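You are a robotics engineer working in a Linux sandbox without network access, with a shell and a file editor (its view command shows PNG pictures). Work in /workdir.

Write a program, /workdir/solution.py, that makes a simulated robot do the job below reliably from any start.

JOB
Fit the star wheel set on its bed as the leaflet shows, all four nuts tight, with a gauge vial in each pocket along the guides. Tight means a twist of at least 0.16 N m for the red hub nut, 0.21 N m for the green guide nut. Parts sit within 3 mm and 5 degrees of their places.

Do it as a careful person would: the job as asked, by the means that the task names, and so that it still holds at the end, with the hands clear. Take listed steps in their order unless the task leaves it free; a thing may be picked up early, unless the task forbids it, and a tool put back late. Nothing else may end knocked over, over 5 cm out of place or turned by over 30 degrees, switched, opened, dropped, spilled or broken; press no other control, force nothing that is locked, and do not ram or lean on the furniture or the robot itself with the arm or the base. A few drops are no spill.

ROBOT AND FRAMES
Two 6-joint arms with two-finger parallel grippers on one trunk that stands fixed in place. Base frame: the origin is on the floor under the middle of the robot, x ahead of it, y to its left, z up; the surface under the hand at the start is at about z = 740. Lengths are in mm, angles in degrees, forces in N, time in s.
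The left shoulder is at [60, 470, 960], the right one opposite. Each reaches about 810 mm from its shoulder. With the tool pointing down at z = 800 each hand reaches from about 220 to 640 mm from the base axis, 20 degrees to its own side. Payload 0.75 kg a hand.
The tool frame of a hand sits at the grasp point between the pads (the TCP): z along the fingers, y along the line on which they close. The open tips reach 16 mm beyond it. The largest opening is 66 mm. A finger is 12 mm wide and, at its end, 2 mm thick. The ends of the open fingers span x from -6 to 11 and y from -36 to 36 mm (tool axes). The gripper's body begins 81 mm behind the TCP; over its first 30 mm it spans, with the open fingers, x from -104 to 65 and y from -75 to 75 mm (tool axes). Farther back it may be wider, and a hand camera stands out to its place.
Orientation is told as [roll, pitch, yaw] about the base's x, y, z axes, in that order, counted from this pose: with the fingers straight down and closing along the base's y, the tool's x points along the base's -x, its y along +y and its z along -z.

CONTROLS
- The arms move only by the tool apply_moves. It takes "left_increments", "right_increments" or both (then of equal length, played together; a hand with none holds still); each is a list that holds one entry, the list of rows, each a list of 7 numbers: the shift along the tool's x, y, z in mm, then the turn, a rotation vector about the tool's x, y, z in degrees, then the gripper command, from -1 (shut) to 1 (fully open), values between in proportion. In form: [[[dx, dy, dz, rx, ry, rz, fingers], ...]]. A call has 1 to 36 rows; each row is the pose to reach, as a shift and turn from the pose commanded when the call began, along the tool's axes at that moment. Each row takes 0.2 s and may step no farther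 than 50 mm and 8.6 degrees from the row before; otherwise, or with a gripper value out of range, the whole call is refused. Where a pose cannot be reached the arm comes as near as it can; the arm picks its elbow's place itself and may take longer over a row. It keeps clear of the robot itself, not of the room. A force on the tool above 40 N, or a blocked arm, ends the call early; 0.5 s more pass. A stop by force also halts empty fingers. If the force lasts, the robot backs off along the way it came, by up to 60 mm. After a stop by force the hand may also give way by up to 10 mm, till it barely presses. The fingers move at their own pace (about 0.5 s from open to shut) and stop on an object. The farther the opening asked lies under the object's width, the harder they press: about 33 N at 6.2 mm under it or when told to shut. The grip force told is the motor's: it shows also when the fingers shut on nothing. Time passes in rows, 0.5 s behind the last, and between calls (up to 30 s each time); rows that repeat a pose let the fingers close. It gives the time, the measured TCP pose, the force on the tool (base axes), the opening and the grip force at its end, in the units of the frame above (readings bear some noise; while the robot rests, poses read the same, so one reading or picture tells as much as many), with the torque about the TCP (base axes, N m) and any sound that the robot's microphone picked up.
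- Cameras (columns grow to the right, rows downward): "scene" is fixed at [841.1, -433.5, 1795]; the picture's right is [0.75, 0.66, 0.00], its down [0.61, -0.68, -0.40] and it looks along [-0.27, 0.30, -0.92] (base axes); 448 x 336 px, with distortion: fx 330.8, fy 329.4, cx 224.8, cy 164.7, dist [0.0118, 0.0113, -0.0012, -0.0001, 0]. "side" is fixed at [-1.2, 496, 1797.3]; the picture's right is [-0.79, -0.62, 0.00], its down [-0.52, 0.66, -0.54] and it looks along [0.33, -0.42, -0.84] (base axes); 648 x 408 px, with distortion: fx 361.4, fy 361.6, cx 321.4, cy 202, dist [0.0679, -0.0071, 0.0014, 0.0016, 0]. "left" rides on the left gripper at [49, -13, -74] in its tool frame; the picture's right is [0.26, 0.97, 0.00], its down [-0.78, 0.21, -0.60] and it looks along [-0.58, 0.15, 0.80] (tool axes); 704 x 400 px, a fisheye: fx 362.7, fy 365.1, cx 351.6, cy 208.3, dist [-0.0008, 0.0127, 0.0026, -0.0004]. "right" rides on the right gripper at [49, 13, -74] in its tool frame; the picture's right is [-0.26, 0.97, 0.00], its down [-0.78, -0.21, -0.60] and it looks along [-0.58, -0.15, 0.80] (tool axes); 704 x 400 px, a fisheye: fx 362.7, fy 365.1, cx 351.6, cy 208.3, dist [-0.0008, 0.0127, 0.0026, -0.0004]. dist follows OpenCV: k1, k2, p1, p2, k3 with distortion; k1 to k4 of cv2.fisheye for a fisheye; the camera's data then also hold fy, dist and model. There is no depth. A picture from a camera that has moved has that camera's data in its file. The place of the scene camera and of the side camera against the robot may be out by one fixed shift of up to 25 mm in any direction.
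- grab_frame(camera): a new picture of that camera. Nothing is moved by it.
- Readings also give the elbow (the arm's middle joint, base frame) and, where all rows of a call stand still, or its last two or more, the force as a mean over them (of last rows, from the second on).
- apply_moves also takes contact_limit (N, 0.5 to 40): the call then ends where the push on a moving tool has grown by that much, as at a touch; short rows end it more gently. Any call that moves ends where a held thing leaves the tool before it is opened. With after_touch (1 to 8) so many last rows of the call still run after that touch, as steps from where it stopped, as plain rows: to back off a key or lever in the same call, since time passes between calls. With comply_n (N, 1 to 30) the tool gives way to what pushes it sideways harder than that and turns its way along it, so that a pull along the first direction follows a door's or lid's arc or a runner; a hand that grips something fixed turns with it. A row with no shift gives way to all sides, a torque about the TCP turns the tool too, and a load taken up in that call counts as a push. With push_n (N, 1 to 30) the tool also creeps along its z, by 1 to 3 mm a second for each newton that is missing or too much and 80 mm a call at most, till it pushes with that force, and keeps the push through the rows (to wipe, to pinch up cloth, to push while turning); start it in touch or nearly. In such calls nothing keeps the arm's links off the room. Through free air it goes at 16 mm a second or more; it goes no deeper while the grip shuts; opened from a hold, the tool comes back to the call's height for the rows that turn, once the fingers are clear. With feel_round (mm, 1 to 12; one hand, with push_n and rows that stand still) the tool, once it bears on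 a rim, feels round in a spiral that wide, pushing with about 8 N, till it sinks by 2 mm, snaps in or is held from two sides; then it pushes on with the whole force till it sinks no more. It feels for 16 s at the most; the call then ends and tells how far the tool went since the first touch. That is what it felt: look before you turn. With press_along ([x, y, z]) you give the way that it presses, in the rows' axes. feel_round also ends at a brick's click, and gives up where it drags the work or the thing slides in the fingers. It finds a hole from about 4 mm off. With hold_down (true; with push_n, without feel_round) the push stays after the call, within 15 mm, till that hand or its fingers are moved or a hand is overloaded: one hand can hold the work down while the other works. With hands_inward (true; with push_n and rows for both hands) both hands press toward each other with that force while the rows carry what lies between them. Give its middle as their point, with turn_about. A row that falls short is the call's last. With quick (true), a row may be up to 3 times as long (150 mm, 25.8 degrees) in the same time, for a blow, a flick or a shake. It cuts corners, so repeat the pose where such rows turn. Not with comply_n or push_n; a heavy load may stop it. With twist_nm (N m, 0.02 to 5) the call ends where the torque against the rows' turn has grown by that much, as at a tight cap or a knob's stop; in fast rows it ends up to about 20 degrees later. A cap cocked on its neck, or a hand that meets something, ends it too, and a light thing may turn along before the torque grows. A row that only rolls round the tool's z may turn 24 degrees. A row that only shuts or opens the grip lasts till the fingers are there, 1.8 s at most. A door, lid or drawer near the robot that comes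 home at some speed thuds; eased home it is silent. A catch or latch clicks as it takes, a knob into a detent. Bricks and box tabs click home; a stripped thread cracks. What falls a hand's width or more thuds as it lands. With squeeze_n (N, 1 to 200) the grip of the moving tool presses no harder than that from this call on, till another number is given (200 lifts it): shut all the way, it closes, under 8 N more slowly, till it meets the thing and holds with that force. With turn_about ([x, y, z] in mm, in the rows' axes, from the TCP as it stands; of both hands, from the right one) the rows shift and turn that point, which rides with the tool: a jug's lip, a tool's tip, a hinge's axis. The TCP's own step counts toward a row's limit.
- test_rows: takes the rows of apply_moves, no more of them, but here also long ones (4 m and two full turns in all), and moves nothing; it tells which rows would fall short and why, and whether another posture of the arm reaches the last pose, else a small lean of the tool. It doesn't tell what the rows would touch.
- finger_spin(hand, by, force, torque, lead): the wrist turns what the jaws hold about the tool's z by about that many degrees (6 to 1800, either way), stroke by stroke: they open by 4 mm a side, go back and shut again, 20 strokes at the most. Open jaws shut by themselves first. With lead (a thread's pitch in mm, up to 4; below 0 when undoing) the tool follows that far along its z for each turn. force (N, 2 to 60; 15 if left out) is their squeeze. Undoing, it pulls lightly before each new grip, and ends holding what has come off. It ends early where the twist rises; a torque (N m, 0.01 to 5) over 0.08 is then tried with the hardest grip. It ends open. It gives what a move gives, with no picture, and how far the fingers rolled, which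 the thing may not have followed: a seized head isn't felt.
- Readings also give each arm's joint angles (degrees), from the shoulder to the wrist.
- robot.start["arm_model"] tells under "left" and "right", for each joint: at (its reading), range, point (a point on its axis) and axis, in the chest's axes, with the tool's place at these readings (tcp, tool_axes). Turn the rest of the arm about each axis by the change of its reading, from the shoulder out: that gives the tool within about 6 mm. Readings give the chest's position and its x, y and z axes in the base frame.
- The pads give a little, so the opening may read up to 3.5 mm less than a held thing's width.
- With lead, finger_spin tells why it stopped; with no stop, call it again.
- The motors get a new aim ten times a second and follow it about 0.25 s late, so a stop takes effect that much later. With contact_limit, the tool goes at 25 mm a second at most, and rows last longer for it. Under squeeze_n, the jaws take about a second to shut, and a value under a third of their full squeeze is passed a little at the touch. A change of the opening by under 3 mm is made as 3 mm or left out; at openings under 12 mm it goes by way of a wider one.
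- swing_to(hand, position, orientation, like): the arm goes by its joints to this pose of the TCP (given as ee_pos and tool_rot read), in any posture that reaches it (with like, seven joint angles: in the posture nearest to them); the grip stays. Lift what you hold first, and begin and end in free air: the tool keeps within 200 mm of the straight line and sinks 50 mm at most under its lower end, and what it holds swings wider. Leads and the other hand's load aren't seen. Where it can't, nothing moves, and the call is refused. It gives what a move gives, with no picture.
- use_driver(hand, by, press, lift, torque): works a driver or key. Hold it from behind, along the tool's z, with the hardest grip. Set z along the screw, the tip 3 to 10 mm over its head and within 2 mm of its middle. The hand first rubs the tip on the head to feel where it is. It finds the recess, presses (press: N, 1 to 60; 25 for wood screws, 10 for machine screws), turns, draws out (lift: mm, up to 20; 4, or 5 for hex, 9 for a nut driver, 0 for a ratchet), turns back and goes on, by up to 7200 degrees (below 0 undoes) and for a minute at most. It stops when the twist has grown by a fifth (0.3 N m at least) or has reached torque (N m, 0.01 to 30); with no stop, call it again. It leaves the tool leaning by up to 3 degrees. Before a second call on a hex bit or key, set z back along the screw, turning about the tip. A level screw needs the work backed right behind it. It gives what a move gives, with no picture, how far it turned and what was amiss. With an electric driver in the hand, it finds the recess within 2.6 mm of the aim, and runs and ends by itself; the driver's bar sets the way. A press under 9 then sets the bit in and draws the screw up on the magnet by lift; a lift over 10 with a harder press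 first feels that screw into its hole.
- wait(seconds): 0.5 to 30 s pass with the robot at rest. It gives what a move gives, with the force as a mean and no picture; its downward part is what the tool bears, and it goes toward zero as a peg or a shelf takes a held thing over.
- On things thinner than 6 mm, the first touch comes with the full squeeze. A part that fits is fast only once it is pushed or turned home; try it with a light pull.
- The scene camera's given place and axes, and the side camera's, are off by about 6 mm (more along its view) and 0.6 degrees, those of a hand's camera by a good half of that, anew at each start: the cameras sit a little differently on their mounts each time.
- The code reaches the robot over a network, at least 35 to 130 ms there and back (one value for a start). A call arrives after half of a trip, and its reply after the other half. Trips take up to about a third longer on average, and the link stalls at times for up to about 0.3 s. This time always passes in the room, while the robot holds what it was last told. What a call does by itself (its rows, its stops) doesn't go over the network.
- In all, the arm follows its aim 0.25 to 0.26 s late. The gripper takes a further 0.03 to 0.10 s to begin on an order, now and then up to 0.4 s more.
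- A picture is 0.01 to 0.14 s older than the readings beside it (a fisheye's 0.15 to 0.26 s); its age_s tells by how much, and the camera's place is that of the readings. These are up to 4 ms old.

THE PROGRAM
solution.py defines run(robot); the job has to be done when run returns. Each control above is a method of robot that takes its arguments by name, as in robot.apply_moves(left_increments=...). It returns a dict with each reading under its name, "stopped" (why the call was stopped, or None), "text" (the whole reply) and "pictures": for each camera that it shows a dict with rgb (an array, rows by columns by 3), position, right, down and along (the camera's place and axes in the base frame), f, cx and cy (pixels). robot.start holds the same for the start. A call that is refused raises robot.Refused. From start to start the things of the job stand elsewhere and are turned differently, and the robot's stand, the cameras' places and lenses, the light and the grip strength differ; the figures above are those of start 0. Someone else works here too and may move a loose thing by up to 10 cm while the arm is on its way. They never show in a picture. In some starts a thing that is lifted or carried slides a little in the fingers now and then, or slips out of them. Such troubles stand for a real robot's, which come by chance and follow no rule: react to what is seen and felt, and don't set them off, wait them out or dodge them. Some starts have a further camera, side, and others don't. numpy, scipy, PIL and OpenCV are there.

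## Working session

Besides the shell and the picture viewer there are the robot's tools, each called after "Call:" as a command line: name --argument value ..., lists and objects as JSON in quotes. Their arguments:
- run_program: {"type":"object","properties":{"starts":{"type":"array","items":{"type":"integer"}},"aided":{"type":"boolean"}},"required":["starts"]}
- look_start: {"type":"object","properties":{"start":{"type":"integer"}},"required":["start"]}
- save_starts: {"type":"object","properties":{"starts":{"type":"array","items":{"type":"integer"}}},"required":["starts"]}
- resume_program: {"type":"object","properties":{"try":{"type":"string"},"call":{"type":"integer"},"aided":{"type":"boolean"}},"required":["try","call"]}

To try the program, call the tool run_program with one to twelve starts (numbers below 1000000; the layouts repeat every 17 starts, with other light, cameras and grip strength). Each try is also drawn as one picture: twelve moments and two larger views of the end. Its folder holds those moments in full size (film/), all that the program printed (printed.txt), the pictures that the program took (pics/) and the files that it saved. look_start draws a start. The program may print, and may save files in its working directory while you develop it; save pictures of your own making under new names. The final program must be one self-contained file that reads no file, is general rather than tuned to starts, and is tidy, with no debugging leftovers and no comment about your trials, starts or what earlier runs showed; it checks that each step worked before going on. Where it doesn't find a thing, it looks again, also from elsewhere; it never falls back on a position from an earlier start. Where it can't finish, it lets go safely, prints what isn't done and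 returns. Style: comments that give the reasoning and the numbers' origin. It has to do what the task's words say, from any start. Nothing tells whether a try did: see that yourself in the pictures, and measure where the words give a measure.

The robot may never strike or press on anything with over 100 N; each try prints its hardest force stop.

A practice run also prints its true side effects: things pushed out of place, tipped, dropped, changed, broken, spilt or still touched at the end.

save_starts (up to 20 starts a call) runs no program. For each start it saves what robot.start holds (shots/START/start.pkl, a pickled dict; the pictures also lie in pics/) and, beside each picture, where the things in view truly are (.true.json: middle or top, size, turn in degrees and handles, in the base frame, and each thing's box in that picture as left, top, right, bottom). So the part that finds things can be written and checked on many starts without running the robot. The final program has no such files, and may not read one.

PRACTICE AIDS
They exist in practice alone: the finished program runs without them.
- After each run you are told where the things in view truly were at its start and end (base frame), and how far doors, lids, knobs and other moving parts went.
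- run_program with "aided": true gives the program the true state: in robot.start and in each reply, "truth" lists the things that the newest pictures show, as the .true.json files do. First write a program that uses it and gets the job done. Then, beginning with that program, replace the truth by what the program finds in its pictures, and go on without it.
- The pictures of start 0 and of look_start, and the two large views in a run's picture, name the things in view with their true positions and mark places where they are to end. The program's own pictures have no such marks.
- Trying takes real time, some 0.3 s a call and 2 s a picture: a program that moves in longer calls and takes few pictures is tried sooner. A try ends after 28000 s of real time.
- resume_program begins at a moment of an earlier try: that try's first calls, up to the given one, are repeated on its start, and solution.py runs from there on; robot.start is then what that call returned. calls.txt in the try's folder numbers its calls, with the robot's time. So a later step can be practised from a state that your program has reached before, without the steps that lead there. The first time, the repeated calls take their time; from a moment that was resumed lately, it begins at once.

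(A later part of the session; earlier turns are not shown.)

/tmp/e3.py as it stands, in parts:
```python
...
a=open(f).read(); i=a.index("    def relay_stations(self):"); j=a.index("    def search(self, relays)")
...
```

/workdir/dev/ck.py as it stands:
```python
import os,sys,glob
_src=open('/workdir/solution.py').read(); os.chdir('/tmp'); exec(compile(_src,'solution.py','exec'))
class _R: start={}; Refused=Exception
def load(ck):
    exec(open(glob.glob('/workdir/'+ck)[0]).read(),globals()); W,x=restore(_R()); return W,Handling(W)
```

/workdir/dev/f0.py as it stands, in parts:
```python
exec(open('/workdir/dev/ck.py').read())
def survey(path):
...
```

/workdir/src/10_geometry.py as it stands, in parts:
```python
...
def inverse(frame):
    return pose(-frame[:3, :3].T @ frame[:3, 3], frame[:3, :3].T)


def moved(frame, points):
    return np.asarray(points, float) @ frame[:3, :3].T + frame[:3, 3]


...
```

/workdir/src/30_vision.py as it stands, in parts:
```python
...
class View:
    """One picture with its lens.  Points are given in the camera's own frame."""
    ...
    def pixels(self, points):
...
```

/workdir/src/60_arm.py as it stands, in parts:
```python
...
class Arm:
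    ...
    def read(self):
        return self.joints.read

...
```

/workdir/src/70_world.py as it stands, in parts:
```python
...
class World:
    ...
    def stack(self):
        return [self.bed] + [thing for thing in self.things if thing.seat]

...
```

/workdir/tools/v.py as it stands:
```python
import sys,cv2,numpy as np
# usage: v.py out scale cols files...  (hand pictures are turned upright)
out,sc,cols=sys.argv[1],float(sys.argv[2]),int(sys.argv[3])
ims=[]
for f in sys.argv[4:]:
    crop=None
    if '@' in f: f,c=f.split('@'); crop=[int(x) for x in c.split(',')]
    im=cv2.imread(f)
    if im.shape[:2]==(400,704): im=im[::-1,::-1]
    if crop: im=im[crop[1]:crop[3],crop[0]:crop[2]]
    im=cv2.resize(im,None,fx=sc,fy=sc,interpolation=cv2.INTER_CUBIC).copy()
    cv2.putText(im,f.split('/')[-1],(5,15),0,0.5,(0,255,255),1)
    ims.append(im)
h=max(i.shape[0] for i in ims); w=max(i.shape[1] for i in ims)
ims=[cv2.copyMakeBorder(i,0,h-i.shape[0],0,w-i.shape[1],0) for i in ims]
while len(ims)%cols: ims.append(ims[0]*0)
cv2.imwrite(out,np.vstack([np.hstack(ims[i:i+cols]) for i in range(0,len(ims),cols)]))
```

View /tmp/a.png

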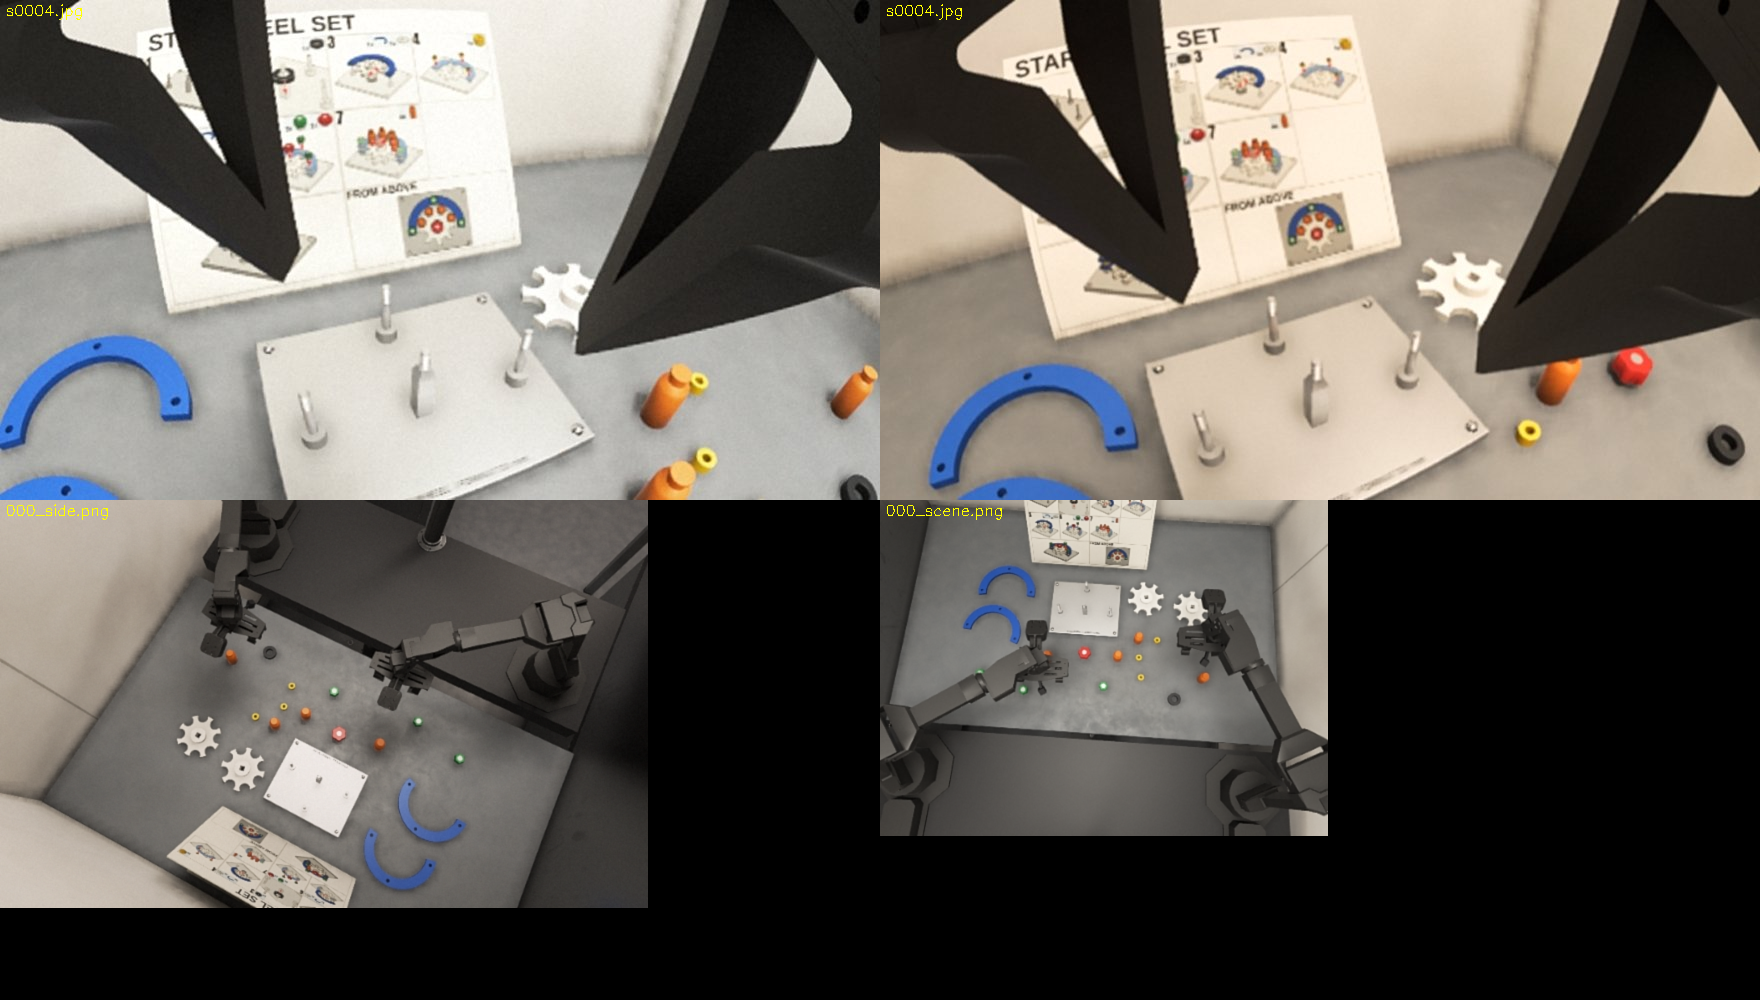

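```bash
cd /workdir && cat > /tmp/t2.py <<'EOF'
exec(open('/workdir/dev/ck.py').read())
import json
from PIL import Image
ims=[]
for s in ['042_start52','042_start57','041_start56','042_start60','042_start64','042_start55','039_start37','039_start48']:
    d=f'/workdir/runs/{s}/pics/000_scene'; j=json.load(open(d+'.json')); j['rgb']=np.array(Image.open(d+'.png').convert('RGB'))
    if 'f' not in j: print(j.keys())
    v=View(j); xs=np.arange(1150,-150,-4.); ys=np.arange(850,-850,-4.)
    P=np.stack([*np.meshgrid(xs,ys,indexing='ij'),np.full((len(xs),len(ys)),740.)],-1)
    px=v.pixels(moved(inverse(v.told),P)).astype(np.float32); im=cv2.remap(v.rgb[...,::-1].copy(),px,None,cv2.INTER_LINEAR)
    for y in (-700,-600,600,700): im[::3,int((850-y)/4)]=(0,0,255)
    for x in (200,1000): im[int((1150-x)/4),::3]=(0,0,255)
    cv2.putText(im,s,(5,15),0,.5,(0,255,255)); ims.append(im)
cv2.imwrite('/tmp/a.png',np.vstack([np.hstack(ims[:4]),np.hstack(ims[4:])]))
EOF
python /tmp/t2.py
```

```text
(no output)
```

View /tmp/a.png

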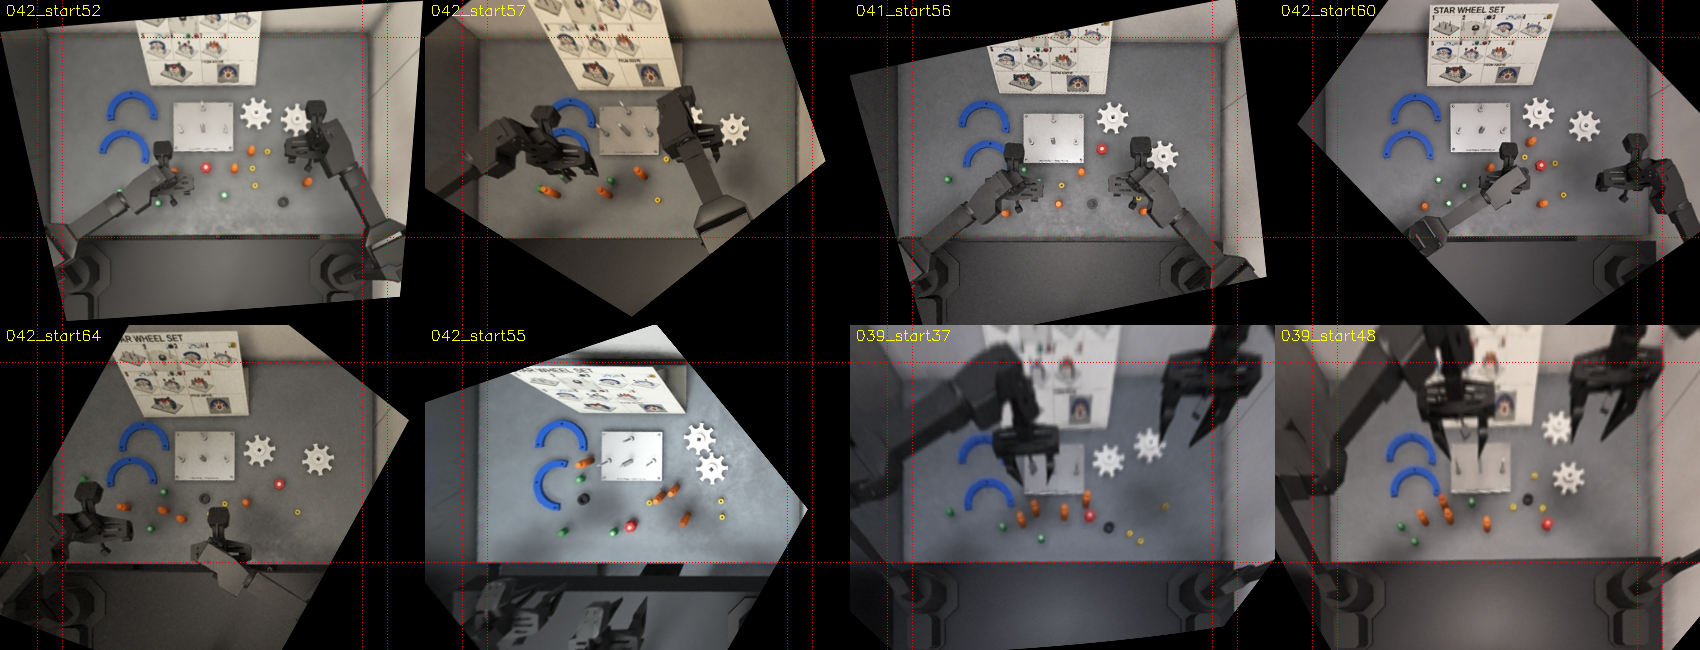

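```bash
cd /workdir && for s in 60 64 66 55; do echo "#### $s"; sed -n '/=== DROP/,$p' runs/042_start$s/out.txt | grep -o "^=== .*\|NEW .*\|^TAKE.*\|^PUT.*\|^RESULT.*\|^TROUBLE.*\|^NOT FOUND\|^SETUP.*\|^  hold err.*\|^Traceback\|.*Error.*" | cut -c1-190; done
```

```text
#### 60
=== DROP the right green nut
TAKE n86 t125 green nut cost 0.4 p0.2 r T0 g32 (397,102) L32 a-18 h0 c0.2 q[59, 55, -22, 38] -> r T0 g32 (614,-53) L32 a2 h0 c0.0 q[60, 40, -1, 48]
  hold err [0.1 -0.1 -1.6] [-0.4 0.9 -0.5] w 24.7 truth ([399.0, 98.0, 859.0], [845.0, 872.0], 41.0, 0)
NEW green nut [429.9 75.5] -86 T89 mid [430.2 62.5 753.8] ([432.0, 59.0, 753.0], [740.0, 765.0], 3.0, 90)
TAKE n116 t169 green nut cost 10.1 p1.0 l T89 g90 (430,75) L10 a-40 h0 c1.5 q[61, 46, -9, 77] -> l T90 g90 (391,277) L0 a-14 h0 c0.0 q[30, 108, -2, 40]
  hold err [2.1 0.1 0.3] [-0.4 0.2 -6.0] w 28.1 truth ([431.0, 59.0, 844.0], [831.0, 856.0], 1.0, 90)
PUT n130 t185 l T90 g90 (391,277) L6 a-14 h0 c0.6 q[32, 106, -10, 43]
TAKE n141 t203 green nut cost 0.8 p0.6 l T90 g54 (390,277) L36 a-13 h0 c0.2 q[53, 72, 7, 89] -> l T0 g54 (321,72) L54 a-3 h0 c0.0 q[34, 128, 5, -39]
  hold err [0.2 0.1 0.0] [0.4 -0.1 0.4] w 28.3 truth ([402.0, 264.0, 842.0], [829.0, 855.0], 45.0, 90)
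PUT n157 t222 l T0 g54 (321,72) L54 a-3 h0 c0.0 q[34, 128, 4, -39]
RESULT green nut False [322.4 68.4 740.0] 0 ([324.0, 66.0, 753.0], [740.0, 766.0], 28.0, 0)
=== DROP the vial at 22.5 degrees
TAKE n173 t250 vial cost 0.9 p0.5 l T0 g50 (325,-204) L50 a-16 h0 c0.3 q[62, 49, -39, 23] -> l T0 g50 (667,57) L50 a-1 h0 c0.0 q[61, 49, -5, 18]
  hold err [1.7 0.0 1.4] [0.4 1.7 0.0] w 18.5 truth ([326.0, -206.0, 877.0], [846.0, 908.0], 93.0, 0)
NEW vial [322.8 -240.2] -0 T1 mid [323.2 -239.9 770.5] ([322.0, -242.0, 771.0], [740.0, 802.0], 123.0, 0)
RESULT vial False [322.9 -240.3 739.5] 1 ([322.0, -242.0, 771.0], [740.0, 802.0], 123.0, 0)
=== DROP the left green nut
TAKE n207 t298 green nut cost 0.2 p0.1 l T0 g18 (421,203) L18 a-23 h0 c0.1 q[29, 111, -21, 23] -> l T0 g18 (613,123) L18 a-0 h0 c0.0 q[61, 35, -2, 65]
  hold err [0.7 0.0 -0.8] [0.0 0.1 0.3] w 24.7 truth ([423.0, 198.0, 858.0], [845.0, 871.0], 62.0, 0)
NEW green nut [347.9 235.5] 175 T88 mid [335.3 232.2 755.6] ([340.0, 236.0, 753.0], [740.0, 766.0], 51.0, 180)
NEW green nut [336.0 236.8] -155 T180 mid [336.0 236.9 754.9] ([340.0, 236.0, 753.0], [740.0, 766.0], 51.0, 180)
TAKE n272 t381 green nut cost 10.5 p2.5 l T180 g150 (336,237) L30 a-1 h0 c0.0 q[43, 90, -1, 75] -> l T90 g150 (461,277) L60 a-19 h0 c0.2 q[39, 130, 33, -52]
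  hold err [0.5 0.0 -0.3] [0.0 0.4 -0.2] w 28.3 truth ([341.0, 236.0, 830.0], [817.0, 843.0], 51.0, 180)
PUT n287 t400 l T90 g150 (461,347) L60 a-27 h0 c0.3 q[38, 132, 47, -55]
TAKE n300 t426 green nut cost 0.8 p0.6 l T90 g54 (462,345) L36 a-27 h0 c0.1 q[59, 59, 10, 94] -> l T0 g54 (501,297) L54 a-9 h0 c0.1 q[35, 128, 16, -40]
  hold err [-0.1 0.1 0.0] [0.3 0.0 0.1] w 28.3 truth ([475.0, 333.0, 842.0], [829.0, 855.0], 44.0, 91)
PUT n319 t448 l T0 g54 (456,252) L54 a-1 h0 c0.0 q[33, 134, 0, -43]
RESULT green nut False [458.7 251.5 740.0] 0 ([462.0, 247.0, 753.0], [740.0, 766.0], 69.0, 0)
=== DROP the left spacer
TAKE n334 t479 spacer cost 7.1 p0.0 r T0 g8 (512,-142) L8 a0 h0 c0.0 q[51, 68, -3, 54] -> r T0 g8 (366,-18) L8 a4 h0 c0.0 q[49, 72, -2, 51]
  hold err [-0.4 0.0 -1.1] [0.2 3.6 -0.2] w 18.5 truth ([513.0, -144.0, 850.0], [844.0, 856.0], 150.0, 0)
NEW spacer [527.7 -136.7] 0 T0 mid [527.7 -136.7 746.0] ([527.0, -140.0, 746.0], [740.0, 752.0], 157.0, 0)
RESULT spacer False [527.6 -136.6 740.0] 1 ([527.0, -140.0, 746.0], [740.0, 752.0], 157.0, 0)
#### 64
=== DROP the left spacer
TAKE n85 t128 spacer cost 0.1 p0.1 l T0 g18 (394,10) L18 a-0 h0 c0.0 q[47, 78, 1, 36] -> l T0 g18 (610,119) L18 a-0 h0 c0.1 q[63, 37, 0, 59]
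  hold err [-0.8 -0.1 -1.2] [-0.3 3.4 -0.3] w 18.5 truth ([398.0, 9.0, 851.0], [845.0, 857.0], -86.0, 0)
SETUP FAILED the left arm has fallen short
=== DROP the red nut
TAKE n118 t180 red nut cost 0.9 p0.6 r T0 g54 (512,-267) L54 a13 h0 c0.2 q[37, 122, -28, -36] -> r T0 g54 (610,31) L54 a6 h0 c0.1 q[62, 46, 15, 18]
  hold err [-0.2 0.0 0.2] [0.2 -0.7 0.6] w 36.6 truth ([518.0, -266.0, 859.0], [845.0, 872.0], -84.0, 0)
SETUP FAILED the right arm was stopped: stopped in row 36 (right hand): the held thing left the tool; the commanded pose is now the measured one
=== DROP the vial at -22.5 degrees
NEW vial [390.3 108.0] 0 T0 mid [390.2 108.1 770.7] ([395.0, 107.0, 771.0], [740.0, 802.0], 74.0, 0)
NEW red nut [354.7 -227.1] 48 T179 mid [354.6 -226.8 753.6] ([359.0, -227.0, 753.0], [740.0, 766.0], -160.0, 180)
TAKE n158 t239 vial cost 1.9 p0.7 l T0 g58 (390,108) L58 a-0 h0 c0.0 q[30, 128, 1, -38] -> l T0 g58 (663,9) L58 a4 h0 c1.2 q[67, 42, 21, 13]
  hold err [-1.4 -0.1 -0.6] [0.8 -3.5 0.0] w 18.9 truth ([394.0, 104.0, 877.0], [846.0, 909.0], 75.0, 1)
NEW vial [404.1 115.4] -29 T90 mid [431.2 100.3 754.6] ([436.0, 99.0, 754.0], [734.0, 775.0], 62.0, 92)
TAKE n189 t284 vial cost 8.9 p1.0 l T91 g90 (404,115) L1 a15 h0 c0.0 q[55, 58, 0, 66] -> l T90 g90 (409,235) L0 a30 h0 c0.0 q[40, 89, 1, 50]
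  hold err [0.6 0.1 -0.4] [-0.6 -0.3 0.2] w 18.9 truth ([436.0, 99.0, 843.0], [823.0, 864.0], 61.0, 92)
PUT n203 t301 l T90 g90 (409,235) L0 a30 h0 c0.0 q[40, 89, 1, 49]
TAKE n214 t317 vial cost 0.8 p0.8 l T90 g62 (410,236) L28 a30 h0 c0.0 q[59, 56, -11, 89] -> l T0 g62 (564,480) L62 a-1 h0 c0.0 q[32, 127, 3, -43]
  hold err [1.5 -0.0 1.0] [0.7 -0.1 -0.1] w 18.5 truth ([445.0, 234.0, 844.0], [824.0, 864.0], 92.0, 92)
PUT n229 t335 l T0 g62 (564,480) L62 a-1 h0 c0.0 q[32, 126, 2, -42]
RESULT vial False [566.2 482.1 740.0] 0 ([571.0, 480.0, 771.0], [740.0, 802.0], 69.0, 0)
=== DROP the right green nut
TAKE n243 t360 green nut cost 1.6 p0.7 l T0 g58 (530,514) L58 a-10 h0 c0.1 q[36, 130, 19, -47] -> l T0 g58 (610,-57) L58 a2 h0 c0.9 q[67, 40, 9, 13]
SETUP FAILED the left arm was stopped: stopped in row 8 (left hand): the held thing left the tool; the commanded pose is now the measured one
#### 66
=== DROP the vial at 22.5 degrees
TAKE n85 t126 vial cost 0.8 p0.5 l T0 g50 (492,-114) L50 a12 h0 c0.3 q[61, 52, 31, 21] -> l T0 g50 (670,52) L50 a1 h0 c0.0 q[62, 47, 3, 21]
  hold err [0.4 0.1 -0.6] [-0.5 2.0 0.1] w 18.7 truth ([490.0, -113.0, 877.0], [846.0, 908.0], -102.0, 1)
NEW vial [546.2 -169.5] 39 T90 mid [570.2 -149.9 754.7] ([568.0, -149.0, 754.0], [734.0, 775.0], 133.0, 92)
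TAKE n112 t166 vial cost 8.8 p1.0 r T91 g105 (546,-170) L14 a6 h0 c0.0 q[62, 46, 5, 58] -> r T90 g105 (394,-300) L15 a-23 h0 c0.1 q[28, 114, -12, 25]
  hold err [-2.8 0.1 0.3] [-0.7 -0.2 -0.0] w 18.5 truth ([569.0, -149.0, 845.0], [825.0, 865.0], 132.0, 91)
PUT n129 t186 r T90 g105 (394,-300) L15 a-23 h0 c0.1 q[28, 114, -12, 25]
TAKE n140 t204 vial cost 0.7 p0.7 r T90 g58 (395,-301) L32 a-22 h0 c0.0 q[54, 67, 12, 89] -> r T0 g58 (369,-125) L58 a-3 h0 c0.0 q[27, 134, 9, -40]
  hold err [0.3 -0.1 -0.2] [0.5 -0.6 -0.3] w 18.5 truth ([424.0, -298.0, 843.0], [823.0, 864.0], 94.0, 91)
PUT n157 t223 r T0 g59 (459,-215) L59 a-3 h0 c0.0 q[28, 132, 8, -39]
RESULT vial False [462.3 -214.6 740.0] 0 ([460.0, -214.0, 771.0], [740.0, 802.0], 52.0, 0)
=== DROP the left green nut
TAKE n173 t251 green nut cost 0.5 p0.1 l T0 g18 (409,151) L18 a10 h0 c0.0 q[31, 107, 7, 24] -> l T0 g18 (617,117) L18 a-1 h0 c0.4 q[63, 31, -2, 68]
  hold err [0.8 0.1 -0.9] [-0.0 -0.0 0.8] w 24.7 truth ([407.0, 150.0, 859.0], [846.0, 872.0], 146.0, 0)
NEW green nut [407.2 178.8] 164 T90 mid [394.5 181.9 754.7] ([393.0, 181.0, 753.0], [740.0, 765.0], -106.0, 90)
TAKE n200 t296 green nut cost 1.5 p0.7 l T90 g58 (407,178) L32 a-153 h0 c0.8 q[28, 124, 79, 19] -> l T0 g58 (504,190) L58 a2 h0 c0.0 q[39, 120, -7, -37]
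  hold err [0.8 0.2 -0.3] [-0.0 0.2 0.0] w 28.3 truth ([392.0, 179.0, 845.0], [832.0, 858.0], -106.0, 90)
PUT n219 t317 l T0 g58 (324,10) L58 a0 h0 c0.0 q[40, 118, -3, -36]
RESULT green nut False [326.9 6.4 740.0] 0 ([325.0, 7.0, 753.0], [740.0, 766.0], 32.0, 0)
=== DROP the left spacer
TAKE n234 t347 spacer cost 7.2 p0.0 r T0 g8 (508,-278) L8 a1 h0 c0.0 q[39, 93, 3, 41] -> r T0 g8 (414,-80) L8 a-3 h0 c0.0 q[44, 80, 2, 47]
  hold err [0.3 -0.1 -0.7] [0.1 3.1 0.3] w 18.2 truth ([507.0, -278.0, 852.0], [846.0, 859.0], -153.0, 0)
NEW spacer [507.1 -237.6] -0 T0 mid [507.0 -237.6 757.2] ([508.0, -234.0, 746.0], [740.0, 752.0], 54.0, 0)
RESULT spacer False [505.9 -236.9 750.6] 1 ([508.0, -234.0, 746.0], [740.0, 752.0], 54.0, 0)
=== DROP the red nut
TAKE n265 t394 red nut cost 1.8 p0.5 r T0 g50 (360,-341) L50 a-91 h0 c1.3 q[37, 117, -47, 65] -> r T0 g50 (616,30) L50 a0 h0 c0.1 q[63, 40, 3, 27]
  hold err [0.9 -0.1 -1.4] [-0.0 -0.1 -0.5] w 36.5 truth ([358.0, -341.0, 857.0], [844.0, 870.0], 115.0, 0)
NEW red nut [344.9 -342.2] 8 T0 mid [344.8 -342.2 752.7] ([341.0, -342.0, 757.0], [728.0, 786.0], -160.0, 46)
NEW red nut [360.9 -343.8] 167 T90 mid [348.1 -341.3 762.1] ([341.0, -342.0, 757.0], [728.0, 786.0], -160.0, 46)
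RESULT red nut False [360.9 -343.8 762.1] 90 ([341.0, -342.0, 757.0], [728.0, 786.0], -160.0, 46)
#### 55
=== DROP the left green nut
TAKE n85 t124 green nut cost 0.2 p0.1 l T0 g26 (544,227) L26 a-14 h0 c0.1 q[39, 94, -16, 23] -> l T0 g26 (617,117) L26 a-1 h0 c0.0 q[55, 49, 2, 50]
SETUP FAILED the green nut is not where it was
=== DROP the left spacer
NEW green nut [595.7 236.2] 48 T90 mid [604.3 246.0 755.8] ([604.0, 251.0, 753.0], [740.0, 766.0], 21.0, 0)
TAKE n100 t142 spacer cost 0.1 p0.1 l T0 g26 (450,-42) L26 a-1 h0 c0.0 q[58, 59, 2, 38] -> l T0 g26 (617,117) L26 a-1 h0 c0.0 q[58, 51, 2, 46]
  hold err [-0.4 -0.2 -1.0] [-0.2 2.8 -0.1] w 18.9 truth ([449.0, -41.0, 854.0], [848.0, 860.0], 74.0, 1)
NEW spacer [463.0 -66.2] -0 T0 mid [463.0 -66.2 746.4] ([461.0, -64.0, 746.0], [740.0, 752.0], 67.0, 0)
RESULT spacer False [463.0 -66.2 740.5] 1 ([461.0, -64.0, 746.0], [740.0, 752.0], 67.0, 0)
=== DROP the red nut
TAKE n136 t198 red nut cost 1.0 p0.3 l T0 g38 (361,26) L38 a-57 h0 c0.7 q[46, 87, -50, 47] -> l T0 g38 (617,29) L38 a-1 h0 c0.0 q[60, 42, 2, 41]
  hold err [0.7 -0.0 -0.7] [-0.1 -0.2 0.3] w 36.6 truth ([357.0, 26.0, 860.0], [846.0, 873.0], -173.0, 0)
NEW red nut [341.5 40.4] -3 T0 mid [341.5 40.5 753.0] ([339.0, 42.0, 753.0], [740.0, 766.0], -93.0, 0)
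RESULT red nut False [341.8 40.4 739.8] 0 ([339.0, 42.0, 753.0], [740.0, 766.0], -93.0, 0)
=== DROP the vial at -22.5 degrees
NEW green nut [607.1 250.6] -10 T1 mid [606.8 250.6 753.5] ([604.0, 251.0, 753.0], [740.0, 766.0], 21.0, 0)
TAKE n169 t244 vial cost 3.3 p0.7 l T0 g58 (613,198) L58 a-64 h0 c0.8 q[62, 55, -62, 68] -> l T0 g58 (671,7) L58 a1 h0 c1.8 q[70, 37, 9, 16]
  hold err [0.5 -0.1 -0.6] [-0.4 1.4 0.1] w 18.5 truth ([610.0, 196.0, 880.0], [849.0, 912.0], 126.0, 1)
NEW vial [596.4 222.9] -17 T90 mid [626.0 213.9 755.2] ([624.0, 214.0, 755.0], [734.0, 776.0], 73.0, 90)
TAKE n196 t285 vial cost 10.9 p2.5 l T89 g105 (597,223) L16 a7 h0 c0.7 q[67, 35, 5, 63] -> l T90 g105 (341,227) L15 a-4 h0 c0.0 q[28, 114, 0, 23]
  hold err [0.9 0.1 3.9] [-2.1 0.2 -0.0] w 18.5 truth ([621.0, 215.0, 849.0], [828.0, 870.0], 70.0, 90)
PUT n215 t307 l T90 g105 (341,227) L15 a-2 h0 c0.0 q[29, 113, 2, 24]
TAKE n226 t328 vial cost 0.7 p0.7 l T90 g58 (342,228) L32 a-4 h0 c0.0 q[56, 63, 4, 93] -> l T0 g58 (521,342) L58 a0 h0 c0.1 q[29, 131, 1, -37]
  hold err [0.1 0.1 -0.3] [0.5 -0.2 0.2] w 18.5 truth ([363.0, 205.0, 845.0], [824.0, 865.0], 45.0, 92)
PUT n243 t347 l T0 g58 (521,342) L58 a1 h0 c0.0 q[29, 131, 0, -38]
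RESULT vial False [523.6 341.5 740.0] 0 ([522.0, 342.0, 771.0], [740.0, 802.0], 97.0, 0)
```

```bash
cd /workdir && grep -h "NEW green nut \[595.7\|NEW green nut \[347.9\|NEW red nut \[344.9\|NEW red nut \[360.9" runs/042_start{55,60,66}/out.txt | cut -c1-14; a=$(grep -h "NEW green nut \[595.7" runs/042_start55/out.txt | awk '{printf "%04d",$2}'); b=$(grep -h "NEW green nut \[347.9" runs/042_start60/out.txt | awk '{printf "%04d",$2}'); c=$(grep -h "NEW red nut \[344.9" runs/042_start66/out.txt | awk '{printf "%04d",$2}'); d=$(grep -h "NEW red nut \[360.9" runs/042_start66/out.txt | awk '{printf "%04d",$2}'); python tools/v.py /tmp/a.png 1.0 2 runs/042_start55/s$a.jpg runs/042_start60/s$b.jpg runs/042_start66/s$c.jpg runs/042_start66/s$d.jpg
```

```text
   look 100 be
   look 246 be
   look 296 be
   look 323 be
```

View /tmp/a.png

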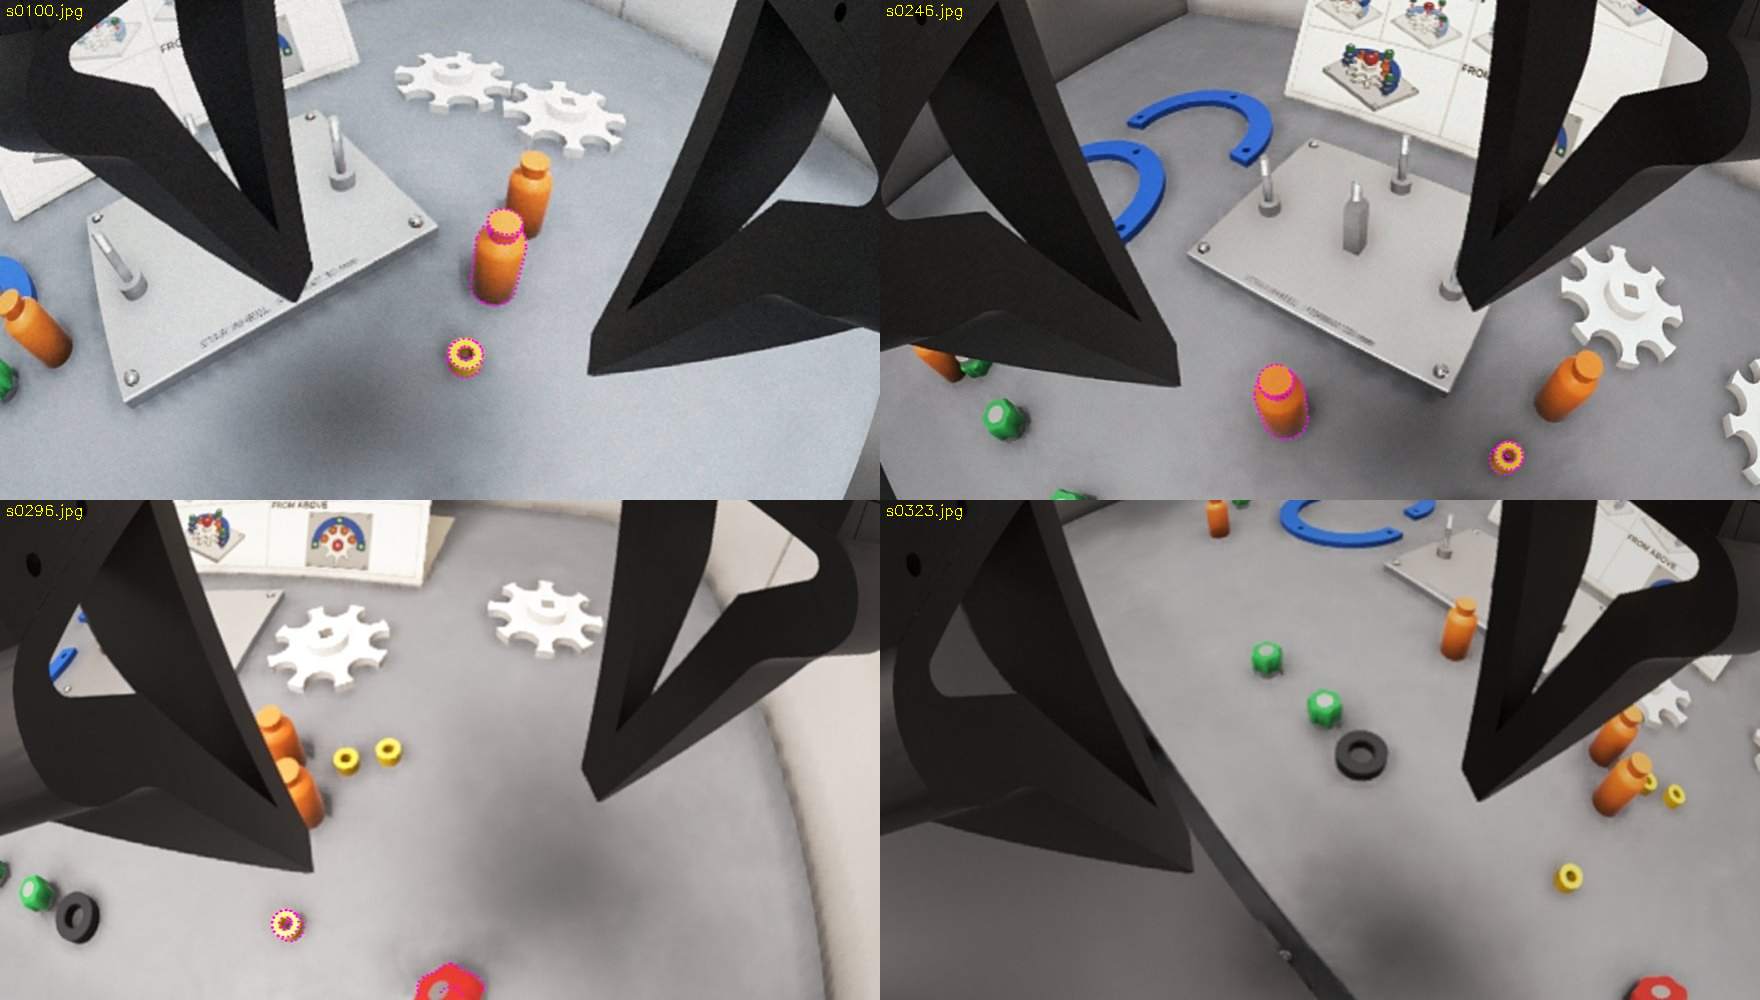

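Call:
save_starts --starts '[52,57,60,64,66,55,53,56,59,63,34,37,44,45,48,50]'

```text
shots/52: start.pkl, pics/000_scene.true.json, pics/000_right.true.json, pics/000_left.true.json, pics/000_side.true.json
shots/57: start.pkl, pics/000_scene.true.json, pics/000_right.true.json, pics/000_left.true.json, pics/000_side.true.json
shots/60: start.pkl, pics/000_scene.true.json, pics/000_right.true.json, pics/000_left.true.json, pics/000_side.true.json
shots/64: start.pkl, pics/000_scene.true.json, pics/000_right.true.json, pics/000_left.true.json, pics/000_side.true.json
shots/66: start.pkl, pics/000_scene.true.json, pics/000_right.true.json, pics/000_left.true.json, pics/000_side.true.json
shots/55: start.pkl, pics/000_scene.true.json, pics/000_right.true.json, pics/000_left.true.json, pics/000_side.true.json
shots/53: start.pkl, pics/000_scene.true.json, pics/000_right.true.json, pics/000_left.true.json, pics/000_side.true.json
shots/56: start.pkl, pics/000_scene.true.json, pics/000_right.true.json, pics/000_left.true.json, pics/000_side.true.json
shots/59: start.pkl, pics/000_scene.true.json, pics/000_right.true.json, pics/000_left.true.json, pics/000_side.true.json
shots/63: start.pkl, pics/000_scene.true.json, pics/000_right.true.json, pics/000_left.true.json, pics/000_side.true.json
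shots/34: start.pkl, pics/000_scene.true.json, pics/000_right.true.json, pics/000_left.true.json, pics/000_side.true.json
shots/37: start.pkl, pics/000_scene.true.json, pics/000_right.true.json, pics/000_left.true.json, pics/000_side.true.json
shots/44: start.pkl, pics/000_scene.true.json, pics/000_right.true.json, pics/000_left.true.json, pics/000_side.true.json
shots/45: start.pkl, pics/000_scene.true.json, pics/000_right.true.json, pics/000_left.true.json, pics/000_side.true.json
shots/48: start.pkl, pics/000_scene.true.json, pics/000_right.true.json, pics/000_left.true.json, pics/000_side.true.json
shots/50: start.pkl, pics/000_scene.true.json, pics/000_right.true.json, pics/000_left.true.json, pics/000_side.true.json
```

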